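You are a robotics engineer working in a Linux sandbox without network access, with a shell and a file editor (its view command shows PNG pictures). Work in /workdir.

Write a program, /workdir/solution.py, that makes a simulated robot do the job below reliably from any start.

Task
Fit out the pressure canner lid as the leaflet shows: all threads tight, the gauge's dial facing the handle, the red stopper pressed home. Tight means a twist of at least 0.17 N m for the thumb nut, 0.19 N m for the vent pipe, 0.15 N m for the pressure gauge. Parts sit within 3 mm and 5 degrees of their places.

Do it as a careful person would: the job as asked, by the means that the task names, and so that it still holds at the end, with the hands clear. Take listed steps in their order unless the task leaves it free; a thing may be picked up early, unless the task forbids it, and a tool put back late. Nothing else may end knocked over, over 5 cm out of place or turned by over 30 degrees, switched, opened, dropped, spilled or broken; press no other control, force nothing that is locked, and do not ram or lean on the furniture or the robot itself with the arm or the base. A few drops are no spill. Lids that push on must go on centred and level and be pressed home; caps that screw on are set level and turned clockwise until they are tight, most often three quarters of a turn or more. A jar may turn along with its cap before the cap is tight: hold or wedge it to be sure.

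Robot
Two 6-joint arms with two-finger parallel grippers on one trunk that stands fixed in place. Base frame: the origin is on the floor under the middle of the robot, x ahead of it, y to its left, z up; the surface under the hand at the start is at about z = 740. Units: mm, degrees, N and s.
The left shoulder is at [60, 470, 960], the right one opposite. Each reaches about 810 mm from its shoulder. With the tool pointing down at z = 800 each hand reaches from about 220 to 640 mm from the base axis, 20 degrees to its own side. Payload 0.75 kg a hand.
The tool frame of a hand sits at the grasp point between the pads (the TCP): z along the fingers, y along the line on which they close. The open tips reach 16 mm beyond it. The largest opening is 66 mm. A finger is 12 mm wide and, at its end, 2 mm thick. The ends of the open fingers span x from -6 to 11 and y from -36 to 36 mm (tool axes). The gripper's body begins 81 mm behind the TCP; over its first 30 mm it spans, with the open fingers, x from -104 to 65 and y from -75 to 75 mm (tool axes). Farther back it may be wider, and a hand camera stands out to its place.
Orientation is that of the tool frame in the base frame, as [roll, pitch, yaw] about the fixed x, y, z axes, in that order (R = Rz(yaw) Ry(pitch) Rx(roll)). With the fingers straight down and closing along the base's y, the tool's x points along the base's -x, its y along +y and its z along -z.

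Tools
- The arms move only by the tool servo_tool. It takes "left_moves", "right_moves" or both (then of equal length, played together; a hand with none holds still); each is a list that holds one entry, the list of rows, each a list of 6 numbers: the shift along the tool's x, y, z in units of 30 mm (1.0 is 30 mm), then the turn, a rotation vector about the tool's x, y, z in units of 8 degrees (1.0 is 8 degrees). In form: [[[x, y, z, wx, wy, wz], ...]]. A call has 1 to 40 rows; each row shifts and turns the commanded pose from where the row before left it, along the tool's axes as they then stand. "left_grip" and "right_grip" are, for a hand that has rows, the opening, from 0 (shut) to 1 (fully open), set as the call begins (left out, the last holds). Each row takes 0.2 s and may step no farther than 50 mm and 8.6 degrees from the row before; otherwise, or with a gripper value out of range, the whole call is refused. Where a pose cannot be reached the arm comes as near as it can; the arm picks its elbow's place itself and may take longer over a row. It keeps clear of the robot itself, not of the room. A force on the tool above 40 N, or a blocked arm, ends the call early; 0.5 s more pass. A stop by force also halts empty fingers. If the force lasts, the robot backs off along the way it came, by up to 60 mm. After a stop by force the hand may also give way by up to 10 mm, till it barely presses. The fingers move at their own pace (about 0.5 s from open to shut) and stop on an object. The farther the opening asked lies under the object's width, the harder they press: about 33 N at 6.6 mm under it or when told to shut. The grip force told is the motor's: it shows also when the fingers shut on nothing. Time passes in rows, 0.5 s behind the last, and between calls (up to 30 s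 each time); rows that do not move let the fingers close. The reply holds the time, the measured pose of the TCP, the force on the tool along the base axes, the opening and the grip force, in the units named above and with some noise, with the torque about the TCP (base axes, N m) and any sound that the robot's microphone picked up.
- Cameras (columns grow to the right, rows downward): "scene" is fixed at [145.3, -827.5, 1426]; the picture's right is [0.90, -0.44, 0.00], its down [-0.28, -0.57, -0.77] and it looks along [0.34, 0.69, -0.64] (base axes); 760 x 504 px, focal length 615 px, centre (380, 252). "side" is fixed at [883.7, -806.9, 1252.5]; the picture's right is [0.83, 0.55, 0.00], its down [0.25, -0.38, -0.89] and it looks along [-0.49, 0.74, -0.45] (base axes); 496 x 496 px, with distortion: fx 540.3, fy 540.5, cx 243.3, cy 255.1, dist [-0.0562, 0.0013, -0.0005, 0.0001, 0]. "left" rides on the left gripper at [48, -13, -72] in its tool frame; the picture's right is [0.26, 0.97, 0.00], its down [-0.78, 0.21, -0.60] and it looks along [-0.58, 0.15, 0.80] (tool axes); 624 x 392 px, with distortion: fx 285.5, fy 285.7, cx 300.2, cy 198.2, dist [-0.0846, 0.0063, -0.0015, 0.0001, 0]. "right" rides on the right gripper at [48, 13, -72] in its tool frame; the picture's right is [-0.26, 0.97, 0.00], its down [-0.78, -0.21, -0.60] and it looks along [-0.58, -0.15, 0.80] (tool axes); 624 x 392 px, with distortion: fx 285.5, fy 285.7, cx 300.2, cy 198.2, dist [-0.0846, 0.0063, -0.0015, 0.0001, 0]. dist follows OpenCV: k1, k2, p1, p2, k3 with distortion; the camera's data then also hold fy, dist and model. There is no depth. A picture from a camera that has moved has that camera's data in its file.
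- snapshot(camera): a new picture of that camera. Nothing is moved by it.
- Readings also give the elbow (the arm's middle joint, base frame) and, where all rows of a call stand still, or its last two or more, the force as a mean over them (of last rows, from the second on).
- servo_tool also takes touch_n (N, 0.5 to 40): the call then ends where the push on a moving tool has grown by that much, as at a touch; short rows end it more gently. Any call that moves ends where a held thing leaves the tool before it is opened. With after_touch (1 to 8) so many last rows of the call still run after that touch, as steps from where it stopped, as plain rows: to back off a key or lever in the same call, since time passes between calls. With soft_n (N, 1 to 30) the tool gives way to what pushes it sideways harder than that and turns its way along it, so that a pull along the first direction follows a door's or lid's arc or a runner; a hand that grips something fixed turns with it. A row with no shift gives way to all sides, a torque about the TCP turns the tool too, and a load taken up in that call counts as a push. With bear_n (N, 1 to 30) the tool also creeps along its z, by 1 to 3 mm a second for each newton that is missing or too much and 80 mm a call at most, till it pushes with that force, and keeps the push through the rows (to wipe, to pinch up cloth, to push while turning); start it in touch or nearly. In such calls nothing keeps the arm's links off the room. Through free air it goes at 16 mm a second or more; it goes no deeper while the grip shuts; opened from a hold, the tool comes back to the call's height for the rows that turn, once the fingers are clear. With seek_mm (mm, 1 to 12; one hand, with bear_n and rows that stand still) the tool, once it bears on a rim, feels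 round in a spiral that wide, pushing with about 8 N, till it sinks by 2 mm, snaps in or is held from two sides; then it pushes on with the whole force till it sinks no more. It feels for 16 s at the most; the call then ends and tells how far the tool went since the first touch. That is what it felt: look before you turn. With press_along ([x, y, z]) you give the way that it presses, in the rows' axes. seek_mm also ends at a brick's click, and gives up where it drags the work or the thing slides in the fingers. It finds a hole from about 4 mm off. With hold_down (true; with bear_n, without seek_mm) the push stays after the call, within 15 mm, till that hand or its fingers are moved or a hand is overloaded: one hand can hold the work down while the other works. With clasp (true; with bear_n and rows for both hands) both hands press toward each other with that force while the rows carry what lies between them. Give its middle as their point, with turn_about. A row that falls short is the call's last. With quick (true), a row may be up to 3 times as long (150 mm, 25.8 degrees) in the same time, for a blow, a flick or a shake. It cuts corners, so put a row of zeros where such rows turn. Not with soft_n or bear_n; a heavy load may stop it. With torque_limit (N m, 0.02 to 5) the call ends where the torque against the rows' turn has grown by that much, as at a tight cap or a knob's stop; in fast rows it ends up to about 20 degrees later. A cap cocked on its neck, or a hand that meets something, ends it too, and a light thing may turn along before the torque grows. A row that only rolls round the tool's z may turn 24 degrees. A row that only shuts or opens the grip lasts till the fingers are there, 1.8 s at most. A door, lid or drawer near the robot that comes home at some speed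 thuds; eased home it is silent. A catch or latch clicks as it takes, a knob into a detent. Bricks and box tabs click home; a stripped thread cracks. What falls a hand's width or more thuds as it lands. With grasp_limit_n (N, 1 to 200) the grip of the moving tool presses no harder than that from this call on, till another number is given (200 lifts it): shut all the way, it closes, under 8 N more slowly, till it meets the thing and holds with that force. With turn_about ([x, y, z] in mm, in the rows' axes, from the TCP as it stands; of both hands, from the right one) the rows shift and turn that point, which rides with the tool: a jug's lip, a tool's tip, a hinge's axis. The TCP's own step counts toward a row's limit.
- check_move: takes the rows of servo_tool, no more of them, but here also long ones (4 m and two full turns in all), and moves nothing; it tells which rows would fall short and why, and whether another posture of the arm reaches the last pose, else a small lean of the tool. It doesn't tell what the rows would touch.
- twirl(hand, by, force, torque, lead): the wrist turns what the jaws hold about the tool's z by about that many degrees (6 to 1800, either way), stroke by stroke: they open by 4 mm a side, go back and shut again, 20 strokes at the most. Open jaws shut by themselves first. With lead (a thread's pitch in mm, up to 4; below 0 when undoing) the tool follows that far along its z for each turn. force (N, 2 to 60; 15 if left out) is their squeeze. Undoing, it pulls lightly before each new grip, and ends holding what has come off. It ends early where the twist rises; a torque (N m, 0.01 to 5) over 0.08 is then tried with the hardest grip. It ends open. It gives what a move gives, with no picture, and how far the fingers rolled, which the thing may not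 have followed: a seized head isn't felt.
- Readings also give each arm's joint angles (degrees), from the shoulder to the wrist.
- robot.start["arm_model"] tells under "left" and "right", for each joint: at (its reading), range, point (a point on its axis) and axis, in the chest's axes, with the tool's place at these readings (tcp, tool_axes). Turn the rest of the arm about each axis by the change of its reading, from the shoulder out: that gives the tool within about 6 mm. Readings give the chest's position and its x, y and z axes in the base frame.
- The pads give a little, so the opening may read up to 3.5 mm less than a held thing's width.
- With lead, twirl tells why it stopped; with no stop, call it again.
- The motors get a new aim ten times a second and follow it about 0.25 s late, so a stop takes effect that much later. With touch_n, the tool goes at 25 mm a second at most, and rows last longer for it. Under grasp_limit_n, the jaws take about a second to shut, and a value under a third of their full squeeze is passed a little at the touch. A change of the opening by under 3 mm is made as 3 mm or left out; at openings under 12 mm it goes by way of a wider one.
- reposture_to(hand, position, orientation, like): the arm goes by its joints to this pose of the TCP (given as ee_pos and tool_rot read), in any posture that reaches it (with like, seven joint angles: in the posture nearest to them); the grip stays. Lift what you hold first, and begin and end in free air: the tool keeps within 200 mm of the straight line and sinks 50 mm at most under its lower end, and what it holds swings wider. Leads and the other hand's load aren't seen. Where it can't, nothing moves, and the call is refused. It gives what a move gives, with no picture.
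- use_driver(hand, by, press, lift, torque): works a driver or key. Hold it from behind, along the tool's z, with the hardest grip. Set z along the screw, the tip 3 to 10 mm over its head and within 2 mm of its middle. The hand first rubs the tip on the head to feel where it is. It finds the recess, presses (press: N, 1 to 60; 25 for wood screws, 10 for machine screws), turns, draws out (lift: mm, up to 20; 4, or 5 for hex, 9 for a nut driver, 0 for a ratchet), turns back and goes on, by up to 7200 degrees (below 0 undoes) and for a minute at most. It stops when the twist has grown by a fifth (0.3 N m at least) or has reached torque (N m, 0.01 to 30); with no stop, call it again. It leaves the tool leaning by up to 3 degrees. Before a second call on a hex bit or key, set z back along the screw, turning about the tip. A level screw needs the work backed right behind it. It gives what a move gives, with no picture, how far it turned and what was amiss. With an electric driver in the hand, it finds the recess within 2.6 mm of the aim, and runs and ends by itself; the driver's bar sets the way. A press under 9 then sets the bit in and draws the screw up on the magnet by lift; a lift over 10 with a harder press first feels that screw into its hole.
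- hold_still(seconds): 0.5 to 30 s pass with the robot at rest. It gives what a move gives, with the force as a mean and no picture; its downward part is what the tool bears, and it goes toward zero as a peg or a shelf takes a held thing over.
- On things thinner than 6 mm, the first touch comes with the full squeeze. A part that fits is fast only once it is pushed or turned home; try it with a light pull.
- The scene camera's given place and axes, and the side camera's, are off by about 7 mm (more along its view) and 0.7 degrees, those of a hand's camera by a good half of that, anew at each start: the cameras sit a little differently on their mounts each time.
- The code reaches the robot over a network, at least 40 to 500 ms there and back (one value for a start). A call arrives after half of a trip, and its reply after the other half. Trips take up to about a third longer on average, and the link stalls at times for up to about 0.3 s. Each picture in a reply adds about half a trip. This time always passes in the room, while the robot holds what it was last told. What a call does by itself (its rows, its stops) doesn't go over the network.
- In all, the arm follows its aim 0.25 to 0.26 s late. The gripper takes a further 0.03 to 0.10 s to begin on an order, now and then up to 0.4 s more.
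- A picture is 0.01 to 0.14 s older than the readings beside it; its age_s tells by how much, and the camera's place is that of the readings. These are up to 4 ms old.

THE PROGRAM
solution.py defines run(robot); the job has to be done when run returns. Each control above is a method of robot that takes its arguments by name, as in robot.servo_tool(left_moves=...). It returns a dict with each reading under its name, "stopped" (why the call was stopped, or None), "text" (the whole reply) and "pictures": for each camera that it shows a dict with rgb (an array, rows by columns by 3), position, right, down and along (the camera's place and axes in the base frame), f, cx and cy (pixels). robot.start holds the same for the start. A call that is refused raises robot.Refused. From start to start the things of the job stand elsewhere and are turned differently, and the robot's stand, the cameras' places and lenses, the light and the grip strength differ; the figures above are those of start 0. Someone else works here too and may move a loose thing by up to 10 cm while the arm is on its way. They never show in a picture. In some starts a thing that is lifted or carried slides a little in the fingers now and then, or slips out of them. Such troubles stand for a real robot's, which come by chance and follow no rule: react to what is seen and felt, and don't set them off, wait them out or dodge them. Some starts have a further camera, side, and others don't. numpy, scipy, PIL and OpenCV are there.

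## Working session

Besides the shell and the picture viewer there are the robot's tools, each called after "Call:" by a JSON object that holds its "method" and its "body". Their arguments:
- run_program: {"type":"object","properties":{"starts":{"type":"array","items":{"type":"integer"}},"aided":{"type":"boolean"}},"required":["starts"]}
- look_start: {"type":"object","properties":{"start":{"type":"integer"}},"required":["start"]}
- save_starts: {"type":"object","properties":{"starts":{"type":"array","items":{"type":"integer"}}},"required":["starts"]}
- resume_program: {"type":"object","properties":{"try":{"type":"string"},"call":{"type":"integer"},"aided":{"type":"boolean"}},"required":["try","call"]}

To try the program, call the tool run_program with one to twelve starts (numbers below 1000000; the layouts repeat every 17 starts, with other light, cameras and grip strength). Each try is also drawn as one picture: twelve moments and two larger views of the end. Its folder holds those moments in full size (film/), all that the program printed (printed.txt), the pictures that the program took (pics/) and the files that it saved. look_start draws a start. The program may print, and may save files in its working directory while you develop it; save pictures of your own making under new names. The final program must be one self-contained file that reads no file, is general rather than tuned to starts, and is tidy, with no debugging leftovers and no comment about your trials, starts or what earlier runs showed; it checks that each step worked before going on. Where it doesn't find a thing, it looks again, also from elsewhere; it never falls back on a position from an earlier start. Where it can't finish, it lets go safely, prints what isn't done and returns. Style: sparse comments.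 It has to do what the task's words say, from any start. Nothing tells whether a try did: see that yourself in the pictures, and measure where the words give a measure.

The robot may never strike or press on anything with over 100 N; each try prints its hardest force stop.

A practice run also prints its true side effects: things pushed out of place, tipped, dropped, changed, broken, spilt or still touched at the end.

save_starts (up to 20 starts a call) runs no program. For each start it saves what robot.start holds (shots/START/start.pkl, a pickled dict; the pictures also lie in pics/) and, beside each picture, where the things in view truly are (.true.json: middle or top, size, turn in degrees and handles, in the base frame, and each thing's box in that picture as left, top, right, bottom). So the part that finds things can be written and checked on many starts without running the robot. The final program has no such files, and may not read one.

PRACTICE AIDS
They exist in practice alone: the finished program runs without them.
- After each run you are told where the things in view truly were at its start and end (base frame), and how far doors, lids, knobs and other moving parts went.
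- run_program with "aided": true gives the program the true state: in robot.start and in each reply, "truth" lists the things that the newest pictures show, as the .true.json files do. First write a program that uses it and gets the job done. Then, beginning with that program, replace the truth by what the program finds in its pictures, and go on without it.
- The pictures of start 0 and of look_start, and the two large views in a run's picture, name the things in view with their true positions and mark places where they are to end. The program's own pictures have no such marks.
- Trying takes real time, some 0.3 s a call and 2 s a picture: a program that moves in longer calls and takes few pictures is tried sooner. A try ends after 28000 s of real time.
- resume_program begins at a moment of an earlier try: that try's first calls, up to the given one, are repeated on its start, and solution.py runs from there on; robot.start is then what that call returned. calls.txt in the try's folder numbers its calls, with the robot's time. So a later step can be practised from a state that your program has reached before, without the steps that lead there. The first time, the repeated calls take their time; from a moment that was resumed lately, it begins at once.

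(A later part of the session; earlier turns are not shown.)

```bash
cd /workdir; wc -l src/*.py; cat src/a_base.py src/b_calib.py src/c_arm.py
```

```text
   186 src/a_base.py
   198 src/b_calib.py
   180 src/c_arm.py
   172 src/d_shapes.py
    78 src/e_parts.py
   255 src/f_finder.py
   126 src/g_scene.py
   179 src/h_plan.py
   199 src/i_bench.py
   171 src/j_handling.py
   258 src/k_fitting.py
   112 src/l_staging.py
   140 src/m_job.py
  2254 total
"""Fits out a pressure canner lid with two arms. Lengths in mm, angles in degrees."""
import contextlib
import copy
import functools
import itertools

import cv2
import numpy as np
from scipy import ndimage, sparse
from scipy.spatial import ConvexHull
from scipy.spatial.transform import Rotation

HANDS = ('left', 'right')
EX, EY, EZ = np.eye(3)
TABLE_Z, BOARD_Z = 740.0, 750.0


class Trouble(Exception):
    """A step did not work."""


# ---------------------------------------------------------------- geometry

def unit(v):
    v = np.asarray(v, float)
    return v / np.maximum(np.linalg.norm(v, axis=-1, keepdims=True), 1e-12)


def norm(v):
    return float(np.linalg.norm(v))


def cross(a, b):
    return np.array([a[1] * b[2] - a[2] * b[1], a[2] * b[0] - a[0] * b[2], a[0] * b[1] - a[1] * b[0]])


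def skew(v):
    s = np.zeros(v.shape[:-1] + (3, 3))
    s[..., 2, 1], s[..., 0, 2], s[..., 1, 0] = v[..., 0], v[..., 1], v[..., 2]
    return s - np.swapaxes(s, -1, -2)


def rot(vector):
    vector = np.radians(np.asarray(vector, float))
    if vector.ndim == 1:
        return cv2.Rodrigues(vector)[0]
    return Rotation.from_rotvec(vector.reshape(-1, 3)).as_matrix().reshape(*vector.shape, 3)


def rotvec(matrix):
    return Rotation.from_matrix(matrix).as_rotvec(degrees=True)


def wrap(angle, period=360.0):
    return (angle + period / 2) % period - period / 2


def heading(v):
    return float(np.degrees(np.arctan2(v[1], v[0])))


def bearing(angle):
    return np.array([np.cos(np.radians(angle)), np.sin(np.radians(angle)), 0.0])


def angle_between(a, b):
    return float(np.degrees(np.arccos(np.clip(unit(a) @ unit(b), -1, 1))))


def pose(position=(0, 0, 0), rotation=np.eye(3)):
    t = np.zeros(np.broadcast_shapes(np.shape(position)[:-1], np.shape(rotation)[:-2]) + (4, 4))
    t[..., :3, :3], t[..., :3, 3], t[..., 3, 3] = rotation, position, 1
    return t


def spun(angle):
    return pose(rotation=rot(np.multiply.outer(angle, EZ)))


def inverse(t):
    return np.linalg.inv(t)


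def apply(t, points):
    """Points carried by one pose, or by each of many."""
    shift = t[:3, 3] if t.ndim == 2 else t[..., None, :3, 3]
    return np.asarray(points, float) @ np.swapaxes(t[..., :3, :3], -1, -2) + shift


def shifted(t, by):
    return pose(by) @ t


def turned(t, vector, about):
    return pose(about, rot(vector)) @ pose(-np.asarray(about, float)) @ t


def blend(a, b, share):
    turn = rotvec(b[:3, :3] @ a[:3, :3].T)
    return pose(a[:3, 3] + share * (b[:3, 3] - a[:3, 3]), rot(share * turn) @ a[:3, :3])


def upright(t):
    return pose(t[:3, 3]) @ spun(heading(t[:3, 0]))


def tilt(t):
    return angle_between(t[:3, 2], EZ)


def turn_between(a, b):
    return norm(rotvec(a[:3, :3] @ b[:3, :3].T))


def frame_along(z, x=EX):
    """A rotation with this z axis and its x axis as near to x as can be."""
    z = unit(z)
    y = cross(z, x)
    y = unit(y if norm(y) > 1e-6 else cross(z, EY))
    return np.column_stack([cross(y, z), y, z])


def pointing_down(facing, lean=0.0):
    """Tool axes: the camera looks toward `facing`, and the fingers lean that way by `lean`."""
    return rot(facing * EZ) @ rot(-lean * EY) @ np.diag([-1.0, 1.0, -1.0])


# ---------------------------------------------------------------- kinematics

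UPPER_ARM = np.array([59.55, 0.0, 300.0])
FOREARM, HAND_LENGTH = 300.0, 199.7
JOINT_LOW = np.array([-165.0, -95.0, 22.0, -148.0, 14.0, -168.0])
JOINT_HIGH = np.array([165.0, 68.0, 152.0, 148.0, 122.0, 168.0])
PLANK_EDGE = np.array([198.0, 851.0])
KNUCKLES = np.array([(x, side * y, z) for side in (1, -1) for x, y, z in
                     [(-93, 10, -113), (-3, 64, -85), (44, 0, -83), (7, 17, -6), (-3, 41, -48), (5, 29, -159)]])


def off_plank(tools):
    """How much room a hand has to spare from the plank that the arms stand on."""
    return np.linalg.norm((apply(tools, KNUCKLES)[..., ::2] - PLANK_EDGE).clip(0), axis=-1).min(-1) - 12


class Chain:
    """The six joints of one arm."""

    def __init__(self, hand):
        self.side = 1.0 if hand == 'left' else -1.0
        self.shoulder = np.array([60.0, 470.0 * self.side, 960.0])
        roll = -self.side * EZ
        self.axes = np.array([roll, EY, EY, roll, EY, roll])
        self.links = np.array([0 * EZ, UPPER_ARM, 0 * EZ, FOREARM * EZ, 0 * EZ, HAND_LENGTH * EZ])

    def frames(self, q):
        """The tool's pose, and a point and the axis of each joint."""
        r, p, points, axes = np.eye(3), self.shoulder, [], []
        for angle, axis, link in zip(q, self.axes, self.links):
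            points.append(p)
            axes.append(r @ axis)
            r = r @ rot(angle * axis)
            p = p + r @ link
        return pose(p, r), np.array(points), np.array(axes)

    def forward(self, q):
        return self.frames(q)[0]

    def solve(self, tool):
        """Joint angles for one pose or many, elbow up; beyond its length, those of the stretched arm."""
        x, y, z = np.moveaxis(tool[..., :3, 3] - HAND_LENGTH * tool[..., :3, 2] - self.shoulder, -1, 0)
        upper, offset = norm(UPPER_ARM), np.arctan2(UPPER_ARM[0], UPPER_ARM[2])
        cosine = np.clip((x * x + y * y + z * z - upper ** 2 - FOREARM ** 2) / (2 * upper * FOREARM), -1, 1)
        bend = np.arccos(cosine)
        lift = np.arctan2(np.hypot(x, y), z) - np.arctan2(FOREARM * np.sin(bend), upper + FOREARM * cosine)
        waist, shoulder, elbow = np.degrees([np.arctan2(y, x), lift - offset, bend + offset])
        r = rot(np.multiply.outer(-shoulder - elbow, EY)) @ rot(np.multiply.outer(-waist, EZ)) @ tool[..., :3, :3]
        forearm, pitch, roll = np.degrees([np.arctan2(r[..., 1, 2], r[..., 0, 2]), np.arccos(r[..., 2, 2].clip(-1, 1)),
                                           np.arctan2(r[..., 2, 1], -r[..., 2, 0])])
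        return np.stack([-self.side * waist, shoulder, elbow, -self.side * forearm, pitch, -self.side * roll], -1)

    def gravity(self, q):
        """The joints' torques (N m) under the arm's own weight, roughly."""
        tool, points, axes = self.frames(q)
        masses = [(0.8, (points[1] + points[2]) / 2, 1), (0.8, (points[2] + points[4]) / 2, 2),
                  (0.9, points[4] + 75 * tool[:3, 2], 5)]
        return np.array([sum(cross(c - points[j], -9.8e-3 * m * EZ) @ axes[j] for m, c, last in masses if j <= last)
                         for j in range(6)])


# ---------------------------------------------------------------- cameras and calibration

CAMERA_MOUNT = {'left': pose([48.35, -12.85, -72.3], rot([-31.17, -23.98, 72.40])),
                'right': pose([48.35, 12.85, -72.3], rot([-25.68, -33.38, 100.87]))}


class ArmModel:
    """Where an arm's tool and camera truly are, given its motor readings."""

    # joint offsets, joint sag per N m, shift and turn of the camera on its mount, shift of the shoulder
    SPREAD = np.array([1.5, 1, 1, 3, 3, 3, 1e-3, 0.02, 0.03, 0.1, 0.2, 1e-3, 5, 5, 5, 0.45, 0.45, 0.45, 2, 2, 2])

    def __init__(self, hand):
        self.hand, self.chain, self.values = hand, Chain(hand), np.zeros(len(self.SPREAD))
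        self.camera_offset, self.grey = np.zeros(3), np.zeros(3)

    def true_angles(self, q):
        return q + self.values[:6] + self.values[6:12] * self.chain.gravity(q)

    def tool(self, q):
        return shifted(self.chain.forward(self.true_angles(q)), self.values[18:])

    def mount(self):
        nominal = CAMERA_MOUNT[self.hand]
        return pose(nominal[:3, 3] + self.values[12:15], rot(self.values[15:18]) @ nominal[:3, :3])

    def motor_angles(self, tool):
        """The readings at which the tool is truly at this pose."""
        q = self.chain.solve(shifted(tool, -self.values[18:]))
        return q - self.values[:6] - self.values[6:12] * self.chain.gravity(q)

    def strain(self, tools):
        """For each pose: 0 well within the arm's range, more near its ends, infinite beyond."""
        q = self.chain.solve(shifted(tools, -self.values[18:])) - self.values[:6]
        room = np.minimum(q - JOINT_LOW, JOINT_HIGH - q) / [20, 8, 35, 30, 15, 25]
        room = np.concatenate([room, off_plank(tools)[..., None] / 20], -1)
        return np.where(room.min(-1) < 0, np.inf, ((1 - room).clip(0) ** 2).sum(-1))

    def camera_slopes(self, q):
        """The camera's pose, and how it turns (rad) and shifts with each of the values."""
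        tool, points, axes = self.chain.frames(self.true_angles(q))
        camera = tool @ self.mount()
        joints = np.radians(np.vstack([axes.T, np.cross(axes, camera[:3, 3] - points).T]))
        none = np.zeros((3, 3))
        mount = np.block([[none, np.radians(tool[:3, :3]), none], [tool[:3, :3], none, np.eye(3)]])
        return shifted(camera, self.values[18:]), np.hstack([joints, joints * self.chain.gravity(q), mount])


class View:
    """One picture of a hand's camera, with the readings that belong to it."""

    def __init__(self, picture, model, opening):
        self.rgb, self.model, self.opening = np.asarray(picture['rgb']), model, opening
        axes = Rotation.from_matrix(np.column_stack([picture[k] for k in ('right', 'down', 'along')])).as_matrix()
        self.given = pose(picture['position'], axes) @ inverse(CAMERA_MOUNT[model.hand])
        self.matrix = np.array([[picture['f'], 0, picture['cx']], [0, picture.get('fy', picture['f']), picture['cy']],
                                [0, 0, 1.0]])
        self.dist = np.array(picture.get('dist', np.zeros(5)), float)
        self.shape = self.rgb.shape[:2]
        smooth = cv2.GaussianBlur(16 * np.sqrt(self.rgb.astype(np.float32)), (0, 0), 0.6)
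        self.slope_x, self.slope_y = (cv2.Scharr(smooth, -1, dx, 1 - dx) / 32 for dx in (1, 0))
        self.faint, self.layers = 4.0, None
        self.clear = np.full(self.shape, 255, np.uint8)
        self.update()

    def update(self):
        self.q = self.model.chain.solve(shifted(self.given, -self.model.camera_offset))
        self.tool = self.model.tool(self.q)
        self.camera = self.tool @ self.model.mount()
        self.eye = self.camera[:3, 3]

    def project(self, points):
        """Pixels of points; those behind the camera or far beside it land outside the picture."""
        local = (np.asarray(points, float) - self.eye) @ self.camera[:3, :3]
        depth = np.maximum(local[..., 2], 1e-3)
        x, y = local[..., 0] / depth, local[..., 1] / depth
        r2 = np.minimum(x * x + y * y, 4.0)
        k1, k2, p1, p2, k3 = self.dist
        gain = 1 + r2 * (k1 + r2 * (k2 + r2 * k3))
        xc, yc = np.clip(x, -2, 2), np.clip(y, -2, 2)
        u = x * gain + 2 * p1 * xc * yc + p2 * (r2 + 2 * xc * xc)
        v = y * gain + 2 * p2 * xc * yc + p1 * (r2 + 2 * yc * yc)
        return np.clip(np.stack([u, v], -1) * np.diag(self.matrix)[:2] + self.matrix[:2, 2], -5e3, 5e3)

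    def shows(self, pixels):
        column, row = np.rint(pixels[..., 0]).astype(int), np.rint(pixels[..., 1]).astype(int)
        inside = (column > 1) & (column < self.shape[1] - 2) & (row > 1) & (row < self.shape[0] - 2)
        return inside & (self.clear[row * inside, column * inside] > 0)

    def undistort(self, pixels):
        pixels = np.asarray(pixels, float).reshape(-1, 1, 2)
        return cv2.undistortPointsIter(pixels, self.matrix, self.dist, None, None, (3, 20, 1e-6))[:, 0]

    def rays(self, pixels):
        flat = self.undistort(pixels)
        return unit(np.column_stack([flat, np.ones(len(flat))]) @ self.camera[:3, :3].T)

    def on_level(self, pixels, z):
        rays = self.rays(pixels)
        return self.eye + rays * ((z - self.eye[2]) / np.minimum(rays[:, 2], -1e-3))[:, None]


def feature_tracks(views, masks):
    """Points seen in three views or more: rough places, and rows of (view, point, x, y)."""
    sift = cv2.SIFT_create(1200, contrastThreshold=0.015, enable_precise_upscale=True)
    found = []
    for view, mask in zip(views, masks):
        keys, marks = sift.detectAndCompute(cv2.cvtColor(view.rgb, cv2.COLOR_RGB2GRAY), mask.astype(np.uint8))
        if len(keys) < 10:
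            found.append(None)
            continue
        pixels, spot = np.unique(np.array([k.pt for k in keys]), axis=0, return_inverse=True)
        marks = np.sqrt(marks / marks.sum(1, keepdims=True))
        found.append((view.undistort(pixels), view.rays(pixels), spot.ravel(), marks))
    parent = {}

    def root(a):
        while parent.setdefault(a, a) != a:
            a = parent[a]
        return a

    for i, j in itertools.combinations([k for k, f in enumerate(found) if f], 2):
        (flat_i, rays_i, spot_i, marks_i), (flat_j, rays_j, spot_j, marks_j) = found[i], found[j]
        plane = unit(np.cross(views[i].eye - views[j].eye, rays_i[spot_i]))
        alike = (marks_i @ marks_j.T) * (np.abs(plane @ rays_j[spot_j].T) < 0.2)
        rows, best = np.arange(len(alike)), alike.argmax(1)
        first, mutual = alike[rows, best], alike.argmax(0)[best] == rows
        alike[rows, best] = 0
        good = mutual & (1 - first < 0.6 * (1 - alike.max(1)))
        a, b = spot_i[good], spot_j[best[good]]
        if len(a) < 14:
            continue
        _, keep = cv2.findEssentialMat(flat_i[a], flat_j[b], np.eye(3), cv2.RANSAC, 0.99, 0.003, 300)
        if keep is not None and keep.sum() >= max(12, 0.3 * len(a)):
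            for m, n in zip(a[keep[:, 0] > 0], b[keep[:, 0] > 0]):
                parent[root((i, m))] = root((j, n))
    tracks = {}
    for node in list(parent):
        tracks.setdefault(root(node), []).append(node)
    points, seen = [], []
    for track in tracks.values():
        if len(track) < 3 or len({i for i, _ in track}) < len(track):
            continue
        rays, eyes = np.array([found[i][1][m] for i, m in track]), np.array([views[i].eye for i, _ in track])
        across = np.eye(3) - rays[:, :, None] * rays[:, None]
        if np.linalg.eigvalsh(across.mean(0))[0] < 0.004:
            continue
        point = np.linalg.solve(across.sum(0), np.einsum('nij,nj->i', across, eyes))
        if ((point - eyes) * rays).sum(1).min() > 80:
            seen += [(i, len(points), *found[i][0][m]) for i, m in track]
            points.append(point)
    return np.array(points), np.array(seen)


def adjust(views, points, seen, rounds=22):
    """Fits both arm models and the points to the sightings. Returns each sighting's miss (px)."""
    models = list(dict.fromkeys(v.model for v in views))
    size, count = len(ArmModel.SPREAD), len(views)
    which, point = seen[:, 0].astype(int), seen[:, 1].astype(int)
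    play = np.zeros((count, 6))
    stiffness = 1 / np.r_[np.tile(ArmModel.SPREAD, len(models)), np.tile([4e-4] * 3 + [0.15] * 3, count)] ** 2
    focal, rows = views[0].matrix[0, 0], np.repeat(np.arange(2 * len(seen)), 9)
    columns = np.repeat(np.hstack([6 * which[:, None] + np.arange(6), 6 * count + 3 * point[:, None] + np.arange(3)]), 2, 0)
    for step in range(rounds):
        slopes = np.hstack([np.zeros((6 * count, size * len(models))), np.eye(6 * count)])
        cameras = np.zeros((count, 4, 4))
        for i, view in enumerate(views):
            k = size * models.index(view.model)
            camera, slopes[6 * i:6 * i + 6, k:k + size] = view.model.camera_slopes(view.q)
            cameras[i] = pose(camera[:3, 3] + play[i, 3:], rot(np.degrees(play[i, :3])) @ camera[:3, :3])
        offset, back = points[point] - cameras[which, :3, 3], cameras[which, :3, :3].transpose(0, 2, 1)
        local = np.einsum('nij,nj->ni', back, offset)
        depth = np.maximum(local[:, 2:], 20)
        miss = focal * (local[:, :2] / depth - seen[:, 2:])
        length = np.linalg.norm(miss, axis=1)
        weight = 1 / (0.4 * np.sqrt(1 + (length / max(0.5, 12 * 0.75 ** step)) ** 2))
        lens = np.concatenate([np.eye(2) / depth[:, :, None], -(local[:, :2] / depth ** 2)[:, :, None]], 2)
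        by_point = focal * weight[:, None, None] * lens @ back
        blocks = np.concatenate([by_point @ skew(offset), -by_point, by_point], 2)
        jacobian = sparse.csr_matrix((blocks.ravel(), (rows, columns.ravel())))
        by_camera, by_points = jacobian[:, :6 * count], jacobian[:, 6 * count:]
        own = np.tile(1e-5 * np.eye(3), (len(points), 1, 1))
        np.add.at(own, point, by_point.transpose(0, 2, 1) @ by_point)
        own = sparse.bsr_matrix((np.linalg.inv(own), np.arange(len(points)), np.arange(len(points) + 1)))
        shared, residual = by_camera.T @ by_points, (miss * weight[:, None]).ravel()
        pull = by_points.T @ residual
        normal = slopes.T @ (by_camera.T @ by_camera - shared @ own @ shared.T).toarray() @ slopes + np.diag(stiffness)
        drift = np.r_[np.ravel([m.values for m in models]), play.ravel()]
        change = -np.linalg.solve(normal, slopes.T @ (by_camera.T @ residual - shared @ (own @ pull)) + stiffness * drift)
        points = points - (own @ (pull + shared.T @ (slopes @ change))).reshape(-1, 3)
        for k, model in enumerate(models):
            model.values = model.values + change[size * k:size * (k + 1)]
        play += change[size * len(models):].reshape(-1, 6)
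    for view in views:
        view.update()
    return length


# ---------------------------------------------------------------- moving an arm

FULL_OPENING = 66.0
STIFFNESS = np.array([0.75, 4.6, 4.0, 0.18, 0.65, 0.18])
SMALLEST_STEP = np.array([0.03, 0.06, 0.12, 0.08, 0.1, 0.2])


class Stopped(Trouble):
    """The robot ended a move early."""


class Friction:
    """How far each joint's aim must lead it: the middle and half-width of its dead band, learnt on the way."""

    def __init__(self, chain):
        self.chain = chain
        self.band = np.array([[0, 0.12], [0.55, 0.4], [0.1, 0.42], [0, 0.15], [-0.1, 0.25], [0, 0.22]])
        self.doubt = np.tile(np.diag([0.5, 0.3]), (6, 1, 1))

    def lead(self, q, way):
        lead = self.band[:, 0] + way * self.band[:, 1]
        lead[1] += (0.06 * way[1] - 0.13) * self.chain.gravity(q)[1]
        return lead

    def travelled(self, distance):
        self.doubt[:, 0, 0] = np.minimum(self.doubt[:, 0, 0] + 0.02 + (distance / 300) ** 2, 1.0)
        self.doubt[:, 1, 1] = np.minimum(self.doubt[:, 1, 1] + 0.004 + (distance / 1200) ** 2, 0.3)

    def learn(self, q, way, lag):
        surprise = np.clip(lag - self.lead(q, way), -0.7, 0.7)
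        for j in np.flatnonzero(way):
            seen = np.array([1.0, way[j]])
            gain = self.doubt[j] @ seen / (seen @ self.doubt[j] @ seen + 1)
            self.band[j] += gain * surprise[j]
            self.doubt[j] -= np.outer(gain, seen @ self.doubt[j])
        self.band[:, 1] = np.maximum(self.band[:, 1], 0.04)


class Arm:
    """Moves one arm to true poses."""

    def __init__(self, robot, hand):
        self.robot, self.hand, self.model = robot, hand, ArmModel(hand)
        self.chain, self.side = self.model.chain, self.model.chain.side
        self.friction = Friction(self.chain)
        self.read(robot.start)
        self.aim, self.aim_known, self.parked = self.q.copy(), False, False

    def read(self, reply):
        axes = Rotation.from_euler('xyz', reply[self.hand + '_tool_rot'], degrees=True).as_matrix()
        self.q = self.chain.solve(pose(reply[self.hand + '_ee_pos'], axes))
        self.opening, self.reply = float(reply[self.hand + '_grip_width']), reply
        self.force, self.torque = (np.array(reply[self.hand + name]) for name in ('_ft_force', '_ft_torque'))

    @property
    def tool(self):
        return self.model.tool(self.q)

    def look(self):
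        reply = self.robot.snapshot(camera=self.hand)
        view = View(reply['pictures'][self.hand], self.model, self.opening)
        self.q = view.q
        return view

    def send(self, aims, opening=None, **options):
        """Plays the joints' aims as rows."""
        rows, last = [], self.chain.forward(self.aim)
        for aim in aims:
            goal = self.chain.forward(aim)
            step = inverse(last) @ goal
            shift, turn = norm(step[:3, 3]), rotvec(step[:3, :3])
            parts = int(max(shift / 49, norm(turn) / (23.5 if shift + norm(turn[:2]) < 1e-6 else 8.5))) + 1
            for target in [blend(last, goal, (k + 1) / parts) for k in range(parts)]:
                step, last = inverse(last) @ target, target
                rows.append(np.r_[step[:3, 3] / 30, rotvec(step[:3, :3]) / 8].round(9).tolist())
        if opening is not None:
            options[self.hand + '_grip'] = float(np.clip(opening / FULL_OPENING, 0, 1))
        for k in range(0, len(rows), 40):
            self.read(self.robot.servo_tool(**{self.hand + '_moves': [rows[k:k + 40]]}, **options))
            if self.reply['stopped'] or 'out of reach' in self.reply['text']:
                self.aim, self.aim_known = self.q.copy(), False
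                raise Stopped(self.reply['stopped'] or 'a pose is out of reach')
        self.aim = np.array(aims[-1])

    def anchor(self):
        """In free air: sets the commanded pose, which drifts in long turns and is uncertain after a stop."""
        aim = self.aim if self.aim_known else self.resting()
        goal = self.chain.forward(aim)
        try:
            self.read(self.robot.reposture_to(
                hand=self.hand, position=goal[:3, 3].tolist(), like=np.insert(aim, 2, 0).tolist(),
                orientation=Rotation.from_matrix(goal[:3, :3]).as_euler('xyz', degrees=True).tolist()))
        except self.robot.Refused as refusal:
            note('REFUSED', refusal)
            return
        self.aim, self.aim_known = aim, not self.reply['stopped']
        if self.reply['stopped']:
            raise Stopped(self.reply['stopped'])

    def resting(self):
        return self.q + self.friction.lead(self.q, np.zeros(6))

    def bend(self, q, force, twist=0.0):
        """How far the aims must lead the soft joints for a force at the tool and a twist about the vertical."""
        tool, points, axes = self.chain.frames(q)
        return ((np.cross(tool[:3, 3] - points, force) / 1000 + twist * EZ) * axes).sum(1) / STIFFNESS

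    def follow(self, path, opening=None, free=True, rest=0, extra=0.0, anchor=False, **options):
        """Runs through joint angles, one a row. Joints that need not move are left slack."""
        aims, start = [], self.tool
        last, way, run = self.q, np.zeros(6), np.zeros(6)
        for q in np.array(path):
            step = q - last
            moving = np.abs(step) > SMALLEST_STEP * np.where(np.sign(step) == way, 0, 1)
            run = np.where(moving, np.where(np.sign(step) == way, run, 0) + np.abs(step), run)
            way, last = np.where(moving, np.sign(step), way), np.where(moving, q, last)
            aims.append(last + self.friction.lead(last, way) + extra)
        self.send(aims + aims[-1:] * rest, opening, **options)
        if anchor:
            self.anchor()
        self.friction.travelled(norm(self.tool[:3, 3] - start[:3, 3]))
        if free and self.aim_known:
            self.friction.learn(last, way * (run > 0.4) * (np.abs(step) < 2.5 + 3 * rest), self.aim - self.q)

    def line(self, goal, pace=25.0, start=None):
        """Joint angles along a straight way of the tool."""
        start = self.tool if start is None else start
        step = inverse(start) @ goal
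        parts = int(max(norm(step[:3, 3]) / pace, norm(rotvec(step[:3, :3])) / min(pace / 2, 7.5))) + 1
        path = np.array([self.model.motor_angles(blend(start, goal, (k + 1) / parts)) for k in range(parts)])
        if path[:, 2].min() < JOINT_LOW[2] - 8 or np.abs(np.diff(path, axis=0)).max(initial=0) > 60:
            raise Trouble('a pose is beyond the reach of the %s arm' % self.hand)
        return path

    def sweep(self, goal, pace=45.0, start=None):
        """Joint angles along a straight way of the joints."""
        start = self.q if start is None else start
        tools = [self.chain.forward(start + (goal - start) * share) for share in np.linspace(0, 1, 7)]
        steps = [inverse(a) @ b for a, b in zip(tools, tools[1:])]
        parts = int(6 * max(max(norm(s[:3, 3]) / pace, norm(rotvec(s[:3, :3])) / 7.8) for s in steps)) + 1
        return [start + (goal - start) * (k + 1) / parts for k in range(parts)]

    def lifted(self, q, height):
        """Joint angles with the arm raised from the shoulder, so that the tool is at least this high."""
        while self.chain.forward(q)[2, 3] < height and q[1] > JOINT_LOW[1] + 10:
            q = q - 1.5 * np.eye(6)[1]
        return q

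    def move(self, goal, pace=25.0, opening=None, free=True, rest=0):
        self.follow(self.line(goal, pace), opening, free, rest)

    def settle(self, goal, point=(0, 0, 0), within=0.8, height=2.0, tries=4):
        """Corrects until a point of the tool is where the goal has it."""
        for _ in range(tries):
            miss = apply(goal, point) - apply(self.tool, point)
            if norm(miss[:2]) < within and abs(miss[2]) < height and turn_between(goal, self.tool) < 1.5:
                return True
            self.move(goal, rest=1)
        return False

    def grip(self, opening, force=200.0):
        self.send([self.aim], opening, grasp_limit_n=force)
        return self.opening

    def relax(self):
        self.send([self.resting()])

    def roll(self, angle):
        """Turns the wrist clockwise, as seen from behind the hand."""
        parts = int(abs(angle) / 23) + 1
        self.send([self.aim - self.side * angle * (k + 1) / parts * np.eye(6)[5] for k in range(parts)])

    def circle(self, angle, point, rest=0):
        """Turns the tool clockwise about the vertical through a point, and keeps the push that it has."""
        turns = np.linspace(0, -angle, int(abs(angle) / 8) + 2)
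        path = np.array([self.model.motor_angles(turned(self.tool, turn * EZ, point)) for turn in turns])
        aims = list(self.aim + wrap(path[1:] - path[0]))
        self.send(aims + aims[-1:] * rest)
```

```bash
cd /workdir; cat src/k_fitting.py src/l_staging.py
```

```text
# ---------------------------------------------------------------- fitting parts to the lid

class Site:
    """Where a part goes. The heights are those of its foot: as it meets the lid, as far as it slides, and when it is home.
    A thread has the twist that it needs, and the turns that it takes from where the part is set on."""

    def __init__(self, name, kind, at, entry, slid, home, twist=0.0, turns=0):
        self.name, self.kind, self.twist, self.length = name, kind, twist, 360.0 * turns
        self.entry, self.slid, self.home = entry, slid, home
        self.spot = np.array([at[0], at[1], 0.0])

    def at(self, height, angle=0.0):
        return pose(self.spot + height * EZ) @ spun(angle)


SITES = [Site('handle', HANDLE, (0, 0), STUDS[0][2], LID_TOP, LID_TOP),
         Site('first thumb nut', NUT, STUDS[0], STUDS[0][2], 75.5, 69.5, 0.17, 6),
         Site('second thumb nut', NUT, STUDS[1], STUDS[1][2], 75.5, 69.5, 0.17, 6),
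         Site('washer of the vent', WASHER, VENT_PORT, VENT_PORT[2], 45.0, 42.6),
         Site('washer of the gauge', WASHER, GAUGE_PORT, GAUGE_PORT[2], 45.0, 42.6),
         Site('vent pipe', PIPE, VENT_PORT, VENT_PORT[2], 52.4, 46.4, 0.19, 4),
         Site('gauge', GAUGE, GAUGE_PORT, GAUGE_PORT[2], 52.4, 46.4, 0.15, 4),
         Site('stopper', STOPPER, SAFETY_PORT, SAFETY_PORT[2], 42.3, 38.3),
         Site('regulator', REGULATOR, VENT_PORT, 90.0, 65.0, 64.5),
         Site('first weight ring', RING, VENT_PORT, 110.5, 71.0, 69.4),
         Site('second weight ring', RING, VENT_PORT, 110.5, 81.0, 79.4)]
STROKE = 150.0
TWIST_MARGIN, HARDEST_TWIST = 0.13, 0.40  # the reading includes the wrist's friction; at more, the lid turns along


def screwing_grasp(kind):
    """A nut is taken high up, clear of the post under it."""
    return max((g for g in grasps(kind) if g.screws), key=lambda g: g.cost if kind is NUT else -g.cost)


class Fitting(Handling):
    """Puts a held part on its site."""

    def __init__(self, robot):
        super().__init__(robot)
        self.lead = 0.0  # the angle at which the gauge is set on, so that it comes tight facing the handle

    def goals(self, site):
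        return self.scene.lid @ site.at(site.slid, self.lead * (site.kind is GAUGE)) @ site.kind.spins

    def foot(self, part):
        """The pose of a held part on the lid."""
        return inverse(self.scene.lid) @ part.arm.tool @ part.in_hand

    def insert(self, part, site):
        """Slides a part on as far as it goes by itself."""
        arm, scene, goals = part.arm, self.scene, self.goals(site)
        above = shifted(goals, (site.entry - site.slid + 25) * EZ) @ inverse(part.in_hand)
        cost = pose_costs(arm, goals @ inverse(part.in_hand), part.hand, self.relief()) + arm.model.strain(above).clip(max=20)
        if site.twist:
            cost += np.abs(arm.chain.solve(above)[:, 5] - 0.75 * STROKE * arm.side) / 100
        goal, inside = inverse(scene.lid) @ goals[cost.argmin()], max(site.slid, site.entry - 7)

        def tool(height, aside=0 * EZ):
            return shifted(scene.lid @ goal @ inverse(part.in_hand), aside + (height - site.slid) * EZ)

        self.travel(arm, tool(site.entry + 28))
        for attempt in range(7):
            if attempt % 3 == 0:
                arm.move(tool(site.entry + 22), 8, rest=1)
                view = self.check_hold(part)
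                if not self.sight_lid([view], site.spot + site.entry * EZ):
                    self.find_lid(arms=[arm])
                    raise Trouble('the lid is no longer where it was')
                keep(view, scene.lid_shape(), scene.lid)
            aside = 0.9 * np.sqrt(part.tries % 7) * bearing(heading(arm.tool[:3, 0]) + 137.5 * (part.tries - 1))
            part.tries += 1
            arm.move(tool(site.entry + 5, aside), 5)
            arm.settle(tool(site.entry + 3.5, aside), part.in_hand[:3, 3], 0.6, 2.0)
            trace = [self.foot(part)[:3, 3] - site.at(site.entry)[:3, 3]]
            for height in np.linspace(site.entry + 1, inside - 3, 4):
                arm.move(tool(height, aside), 2, free=False)
                trace.append(self.foot(part)[:3, 3] - site.at(site.entry)[:3, 3])
            note('insert', site.name, attempt, *trace, arm.force)
            # Where every try ends at the same height, that height is more likely misjudged.
            if self.foot(part)[2, 3] < (site.entry + inside) / 2 + 0.3 * attempt:
                break
            arm.move(shifted(arm.tool, 7 * EZ), 3, free=False)
        else:
            raise Trouble('the %s does not go on' % site.name)
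        for height in np.arange(site.slid - 2.5, inside - 4, 8)[::-1]:
            arm.move(tool(height), 3, free=False)
            note('  down', height, self.foot(part)[:3, 3] - site.spot, arm.force)
            if self.foot(part)[2, 3] > height + 8:
                break
        if not self.sight_lid([self.check_hold(part)], site.spot + site.slid * EZ):
            raise Trouble('the lid is no longer where it was')
        note('  on', self.foot(part)[:3, 3] - site.at(site.slid)[:3, 3], tilt(self.foot(part)), heading(self.foot(part)[:3, 0]))
        if norm(self.foot(part)[:2, 3] - site.spot[:2]) > 5:
            raise Trouble('the %s is beside its place' % site.name)
        part.on_lid, part.to_go = site.at(site.slid, heading(self.foot(part)[:3, 0])), site.length
        part.arm, part.place = None, scene.lid @ part.on_lid
        return arm

    def let_go(self, arm, hand, distance=45):
        arm.relax()
        arm.grip(hand.opening)
        if distance:
            arm.move(arm.tool @ back(distance), 8, free=False)

    def examine(self, part, site):
        """Looks how a part sits on its site, and returns its pose there. One that is amiss counts as loose again."""
        scene, kind, on_lid, views = self.scene, part.kind, part.on_lid, []
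        point, highest = apply(on_lid, kind.middle), site.slid if site.twist or kind is STOPPER else site.home
        for _ in range(2):
            views = self.close_looks(part.middle, views)
            lid_seen, part.on_lid = self.sight_lid(views, point), None
            lid_seen, part.on_lid = lid_seen or self.sight_lid(views, point), on_lid
            if not lid_seen:
                scene.read(self.look_round())
                raise Trouble('the lid is no longer where it was')
            place, score = search(kind.shape, [scene.lid @ on_lid], views, 2, 6, 3)
            seen = inverse(scene.lid) @ place
            for view in views:
                keep(view, kind.shape, place)
            note('EXAMINE', site.name, score, seen[:3, 3] - site.at(site.home)[:3, 3], tilt(seen), heading(seen[:3, 0]))
            there = score > 0.6 * kind.sure and seen[2, 3] > site.home - 3
            if there and norm(seen[:2, 3] - site.spot[:2]) < 2.5 and seen[2, 3] < highest + 2.2 and tilt(seen) < 4.5:
                if kind is GAUGE:
                    self.wind(part, site, place)
                    seen = inverse(scene.lid) @ right_way_round(kind, place, views, 0.3)
                part.on_lid = site.at(seen[2, 3], heading(seen[:3, 0]))
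                scene.place_lid(scene.lid)
                return part.on_lid
        part.on_lid, part.place = None, place if there else None
        if not there:
            self.look_near(part, apply(scene.lid, point), views)
        raise Trouble('the %s is not in its place' % site.name)

    def wind(self, part, site, place):
        """Notes that a part on its thread has turned to a new pose."""
        angle = heading((inverse(self.scene.lid) @ place)[:3, 0])
        part.to_go += wrap(angle - heading(part.on_lid[:3, 0]))
        part.on_lid = site.at(site.home + np.clip(part.to_go / site.length, 0, 1) * (site.slid - site.home), angle)
        part.place = self.scene.lid @ part.on_lid

    def turn(self, arm, part, site, angle, rest=0):
        arm.circle(angle, (arm.tool @ part.in_hand)[:3, 3], rest)
        self.wind(part, site, arm.tool @ part.in_hand)

    def stroke(self, arm, part, site):
        """Turns clockwise as far as the wrist goes, gently near the end. Tells whether the thread came tight."""
        twist, trace, tight = 0.0, [], False
        while not tight and STROKE + arm.side * arm.aim[5] > 1:
            step = 2.5 if twist > 0.15 or abs(part.to_go) < 6 else np.clip(max(part.to_go - 15, -part.to_go / 4), 6, 45)
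            self.turn(arm, part, site, min(step, STROKE + arm.side * arm.aim[5]), rest=3 * (step < 10))
            twist, short = arm.torque[2], part.kind is GAUGE and 1 < heading(part.on_lid[:3, 0]) < 12
            tight = step < 10 and twist > (HARDEST_TWIST if short else site.twist + TWIST_MARGIN)
            trace.append('%.0f:%.2f' % (part.to_go, twist) + sounds(arm.reply))
        note('stroke', (arm.tool @ part.in_hand)[2, 3] - part.place[2, 3], arm.opening, *trace)
        return tight

    def comes_off(self, arm, part):
        """Tries a light pull. A part that follows it counts as held."""
        arm.relax()
        start = arm.tool
        arm.move(shifted(start, 6 * EZ), 3, free=False, rest=1)
        note('pull', (arm.tool - start)[:3, 3], arm.force)
        if (arm.tool - start)[2, 3] > 3.5:
            part.arm, part.on_lid = arm, None
        return part.on_lid is None

    def turner(self, site):
        tools = self.scene.lid @ site.at(site.slid, np.arange(0.0, 360, 30)) @ screwing_grasp(site.kind).tool
        return min(self.arms, key=lambda arm: reach_costs(arm, tools).min())

    def regrip(self, arm, part, site, way):
        """Takes a part that is on its thread from straight above, with the wrist wound back for a stroke that way."""
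        scene, kind, grasp = self.scene, part.kind, screwing_grasp(part.kind)
        grips = spun(np.arange(0.0, 360, 5 if kind.round else 180)) @ grasp.tool @ pose((PAD - 0.5) * EX)
        rolls = way * arm.side * arm.chain.solve(part.place @ grips)[:, 5]
        grip = grips[np.where(rolls < STROKE + 5, rolls, -999).argmax()]
        above = part.place @ grip @ back(12 if kind.round else 48)
        if norm((arm.tool - above)[:3, 3]) < 20 and angle_between(arm.tool[:3, 2], -EZ) < 14:
            above = arm.model.motor_angles(above)
            arm.follow([np.r_[above[:5], arm.q[5]]], grasp.hand.opening + 6, free=False)
            arm.roll(arm.side * (arm.aim[5] - above[5]))
            arm.anchor()
        else:
            self.travel(arm, above @ back(20), grasp.hand.opening + 6)
        view = self.look(arm)
        if not self.sight_lid([view], part.on_lid[:3, 3]):
            raise Trouble('the lid is no longer where it was')
        place, share, _ = fit(kind.shape, part.place, [view], (0.3, 0.3, 2, 0.3, 0.3, 0.01 if kind.round else 8))
        note('regrip', share, (inverse(part.place) @ place)[:3, 3], heading((inverse(part.place) @ place)[:3, 0]))
        keep(view, kind.shape, place)
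        if share < 0.3:
            raise Trouble('the %s is not seen on its thread' % site.name)
        self.wind(part, site, place)
        tool = self.close_on(arm, grasp, part.place @ grip, site.name)
        part.hand, part.in_hand = grasp.hand, pinched(kind, inverse(tool) @ part.place, grasp)

    def screw(self, arm, part, site):
        """Turns a part until it is tight. The arm is the one that has just set it on, if any."""
        first, arm = bool(arm), arm or self.turner(site)
        while part.to_go > -900:
            if not first:
                self.regrip(arm, part, site, 1)
            tight = self.stroke(arm, part, site)
            if first and self.comes_off(arm, part):
                raise Trouble('the thread has not taken the %s' % site.name)
            self.let_go(arm, part.hand, 45 * (tight or not part.kind.round))
            if tight:
                return
            first = False
        self.unscrew(part, site)
        raise Trouble('the %s does not come tight' % site.name)

    def unscrew(self, part, site):
        """Takes a part off its thread and keeps hold of it. It is never let go on the last quarter turn."""
        arm = self.turner(site)
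        for _ in range(20):
            self.regrip(arm, part, site, -1)
            room, left = STROKE - arm.side * arm.aim[5], site.length - part.to_go
            angle = min(room, max(left, 0) + 60 if room > left + 20 else left - 90)
            for _ in range(6):
                self.turn(arm, part, site, -angle / 6)
            if self.comes_off(arm, part):
                return
            self.let_go(arm, part.hand, 45 * (not part.kind.round))
        raise Trouble('the %s does not come off' % site.name)

    def press(self, part, site):
        """Pushes a part down with the shut fingertips. Tells whether it was heard to snap in."""
        scene, relief = self.scene, self.relief(part)
        top, hand = site.spot + (part.on_lid[2, 3] + part.kind.height) * EZ, Hand(0)
        turns = np.array([pointing_down(facing, lean) for facing in range(0, 360, 15) for lean in (0, -12, 12, -24, 24)])
        tips = pose(top, turns) @ pose([-2.3, 0, -15.7])
        costs = np.array([pose_costs(arm, scene.lid @ tips, hand, relief) for arm in self.arms])
        if not np.isfinite(costs.min()):
            raise Trouble('no hand can press the %s' % site.name)
        which, k = np.unravel_index(costs.argmin(), costs.shape)
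        arm, tip = self.arms[which], tips[k]
        self.travel(arm, shifted(scene.lid @ tip, 30 * EZ), 0.0)
        if not self.sight_lid([self.look(arm)], top):
            raise Trouble('the lid is no longer where it was')
        tool = scene.lid @ tip
        arm.move(shifted(tool, 5 * EZ), 6)
        arm.settle(shifted(tool, 4 * EZ), 15 * EZ, 0.8, 2)
        arm.move(shifted(tool, -1 * EZ), 2, free=False)
        snapped = False
        for force in (5, 10, 15, 19, 22, 25, 28, 30, 32, 34):
            q = arm.model.motor_angles(shifted(tool, (arm.tool[2, 3] - tool[2, 3]) * EZ))
            arm.send([q + arm.friction.lead(q, np.sign(arm.bend(q, -EZ))) + arm.bend(q, -force * EZ)] * 2)
            note('press', force, apply(arm.tool - tool, 15.7 * EZ), arm.force)
            snapped = 'snap' in (arm.reply.get('heard') or '')
            if snapped or norm(arm.force) > 35:
                break
        arm.send([arm.aim + share * (arm.resting() - arm.aim) for share in (0.3, 0.6, 1)])
        arm.move(shifted(arm.tool, 40 * EZ), 8, free=False)
        return snapped


# ---------------------------------------------------------------- sliding the lid within reach

LID_DRAG, LID_TWIST = 4.0, 0.38
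PRYING = 4.2  # degrees that the handle twists in the fingers for each mm that it pries them open


def near_enough(lid, goal, distance, angle):
    return norm((lid - goal)[:2, 3]) < distance and turn_between(lid, goal) < angle


def lid_way(start, goal):
    """Poses in small steps; the lid is turned at that end of its way which is nearer to the robot."""
    shift, turn = (goal - start)[:3, 3] * [1, 1, 0], wrap(heading(goal[:3, 0]) - heading(start[:3, 0]))
    slides = [(shift / count, 0) for count in [int(np.ceil(norm(shift) / 14))] for _ in range(count) if norm(shift) > 8]
    turns = [(0 * EZ, turn / count) for count in [int(np.ceil(abs(turn) / 10))] for _ in range(count) if abs(turn) > 4]
    way = [start]
    for step, angle in slides + turns if shift[0] < 0 else turns + slides:
        way.append(shifted(way[-1], step) @ spun(angle))
    return np.array(way)


class Staging(Fitting):
    """Drags the lid by its handle where a site is out of an arm's reach."""

    def stations(self, home):
        """The lid's pose, then those that it can be slid to without touching anything or tipping off the table."""
        scene = self.scene
        heights = raised(scene.ground, scene.loose_shape())[::CELL, ::CELL]
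        under = np.linalg.norm(GRID - scene.lid[:2, 3], axis=2) < LID_RADIUS
        room = CELL * ndimage.distance_transform_edt(under | (heights < heights.min() + 3))
        inland = CELL * ndimage.distance_transform_edt(np.maximum.accumulate(scene.table, 0))
        spots = []
        for shift in itertools.product(range(0, -121, -30), range(-40, 41, 20), [0]):
            line = np.linspace(scene.lid[:2, 3], home[:2, 3] + shift[:2], 12)
            cells = tuple(np.rint((line - CORNER) / CELL).astype(int).T)
            if room[cells].min() > min(LID_RADIUS + 10, room[cells][0] - 2) and inland[cells][-1] > 100:
                spots.append(shifted(home, np.array(shift)))
        return np.array([scene.lid] + [spot @ spun(turn) for spot in spots for turn in np.arange(0.0, 360, 30)])

    def site_costs(self, site, part, lids):
        """What it costs to fit a part, for each pose of the lid."""
        kind, relief = site.kind, self.relief(part)
        fetch = passed_on(kind, {arm: pick_options(arm, part, relief)[0] for arm in self.arms}, 2)
        goals = (lids @ site.at(site.slid))[:, None] @ kind.spins[::2 if kind.round else 1]
        costs = [np.full(len(lids), 60.0)]
        for arm, cost in fetch.items():
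            ways = {}
            for k in np.argsort(cost)[:np.isfinite(cost).sum()]:
                grasp = grasps(kind)[k]
                if grasp.screws or grasp.lean < 58 and not site.twist:
                    ways.setdefault((grasp.lean, grasp.side), (goals @ grasp.tool, cost[k]))
            costs += [cost + (reach_costs(arm, tools) + (site.twist > 0) * stroke_costs(arm, tools)).min(1)
                      for tools, cost in ways.values()]
        return np.min(costs, 0)

    def stage(self, work, home):
        """Moves the lid if that pays for the work that is left: pairs of site and part."""
        lids = self.stations(home)
        ahead = np.array([0 if near_enough(lid, home, 35, 20) else LID_MOVE for lid in lids])
        for site, part in reversed([pair for pair in work if pair[1].place is not None]):
            ahead = np.minimum(ahead, ahead.min() + LID_MOVE) + self.site_costs(site, part, lids)
        moves = np.array([LID_MOVE + norm((lid - lids[0])[:3, 3]) / 100 + turn_between(lid, lids[0]) / 120 for lid in lids])
        best = (ahead + moves * (np.arange(len(lids)) > 0)).argmin()
        note('stage', len(lids), ahead[0], ahead[best], (lids[best] - home)[:2, 3], heading((inverse(home) @ lids[best])[:3, 0]))
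        if best:
            self.move_lid(lids[best], 12, 7)

    def move_lid(self, goal, distance, angle):
        for _ in range(6):
            self.find_lid()
            if near_enough(self.scene.lid, goal, distance, angle):
                return
            self.drag(lid_way(self.scene.lid, goal))

    def drag(self, way):
        """Takes the handle, and draws the lid as far along a way as one grasp allows."""
        scene = self.scene
        handle = next(part for part in scene.parts if part.kind is HANDLE)
        relief = self.relief(handle)
        bare, choices = Relief(scene.ground), []
        for arm, grasp, spin in itertools.product(self.arms, grasps(HANDLE), HANDLE.spins):
            grip = handle.on_lid @ spin @ grasp.tool
            if not any(grasp.middle[:2]) and grip[2, 2] < -0.6 and not self.held(arm):
                costs = pose_costs(arm, way @ grip, grasp.hand, bare)
                count = int(np.argmax(np.r_[costs, np.inf] > 7))
                if count > 1:
                    cost = costs[:count].mean() + relief.cost(way[0] @ grip, grasp.hand.points) + grasp.cost
                    choices.append((cost + 3 * (count < len(way)) - 4 * count / len(way), arm, grasp, grip, count))
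        cost, arm, grasp, grip, count = min(choices, key=lambda choice: choice[0], default=[np.inf] * 5)
        if not np.isfinite(cost):
            raise Trouble('the lid cannot be slid')
        note('drag', arm.hand, cost, count, len(way), angle_between(grip[:3, 2], -EZ))
        self.travel(arm, scene.lid @ grip @ back(35), grasp.hand.opening + 6)
        if not self.sight_lid([self.look(arm)], grip[:3, 3]):
            raise Trouble('the lid is no longer where it was')
        self.close_on(arm, grasp, scene.lid @ grip, 'handle')
        grip, lag, shut, twist = inverse(scene.lid) @ arm.tool, np.zeros(6), arm.opening, 0.0
        for start, goal in zip(way, way[1:count]):
            shift, turn = (goal - start)[:3, 3], np.sign(round(heading((inverse(start) @ goal)[:3, 0])))
            path = arm.line(goal @ spun(twist) @ grip, 8)
            arm.follow(path, free=False, extra=arm.bend(path[-1], LID_DRAG * unit(shift), LID_TWIST * turn) + lag)
            lag = np.clip(lag + 0.4 * (path[-1] - arm.q), -3, 3)
            twist = (turn or np.sign(twist)) * max(arm.opening - shut, 0) * PRYING
            scene.place_lid(upright(arm.tool @ inverse(grip)) @ spun(-twist))
            scene.lid[2, 3] = way[0, 2, 3]
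            note('  dragged', (scene.lid - goal)[:3, 3], heading((inverse(goal) @ scene.lid)[:3, 0]), tilt(arm.tool @ inverse(grip)), arm.opening)
        arm.relax()
        arm.grip(grasp.hand.opening + 6)
        scene.place_lid(scene.lid)
        arm.move(arm.tool @ back(45), 8, free=False)
```

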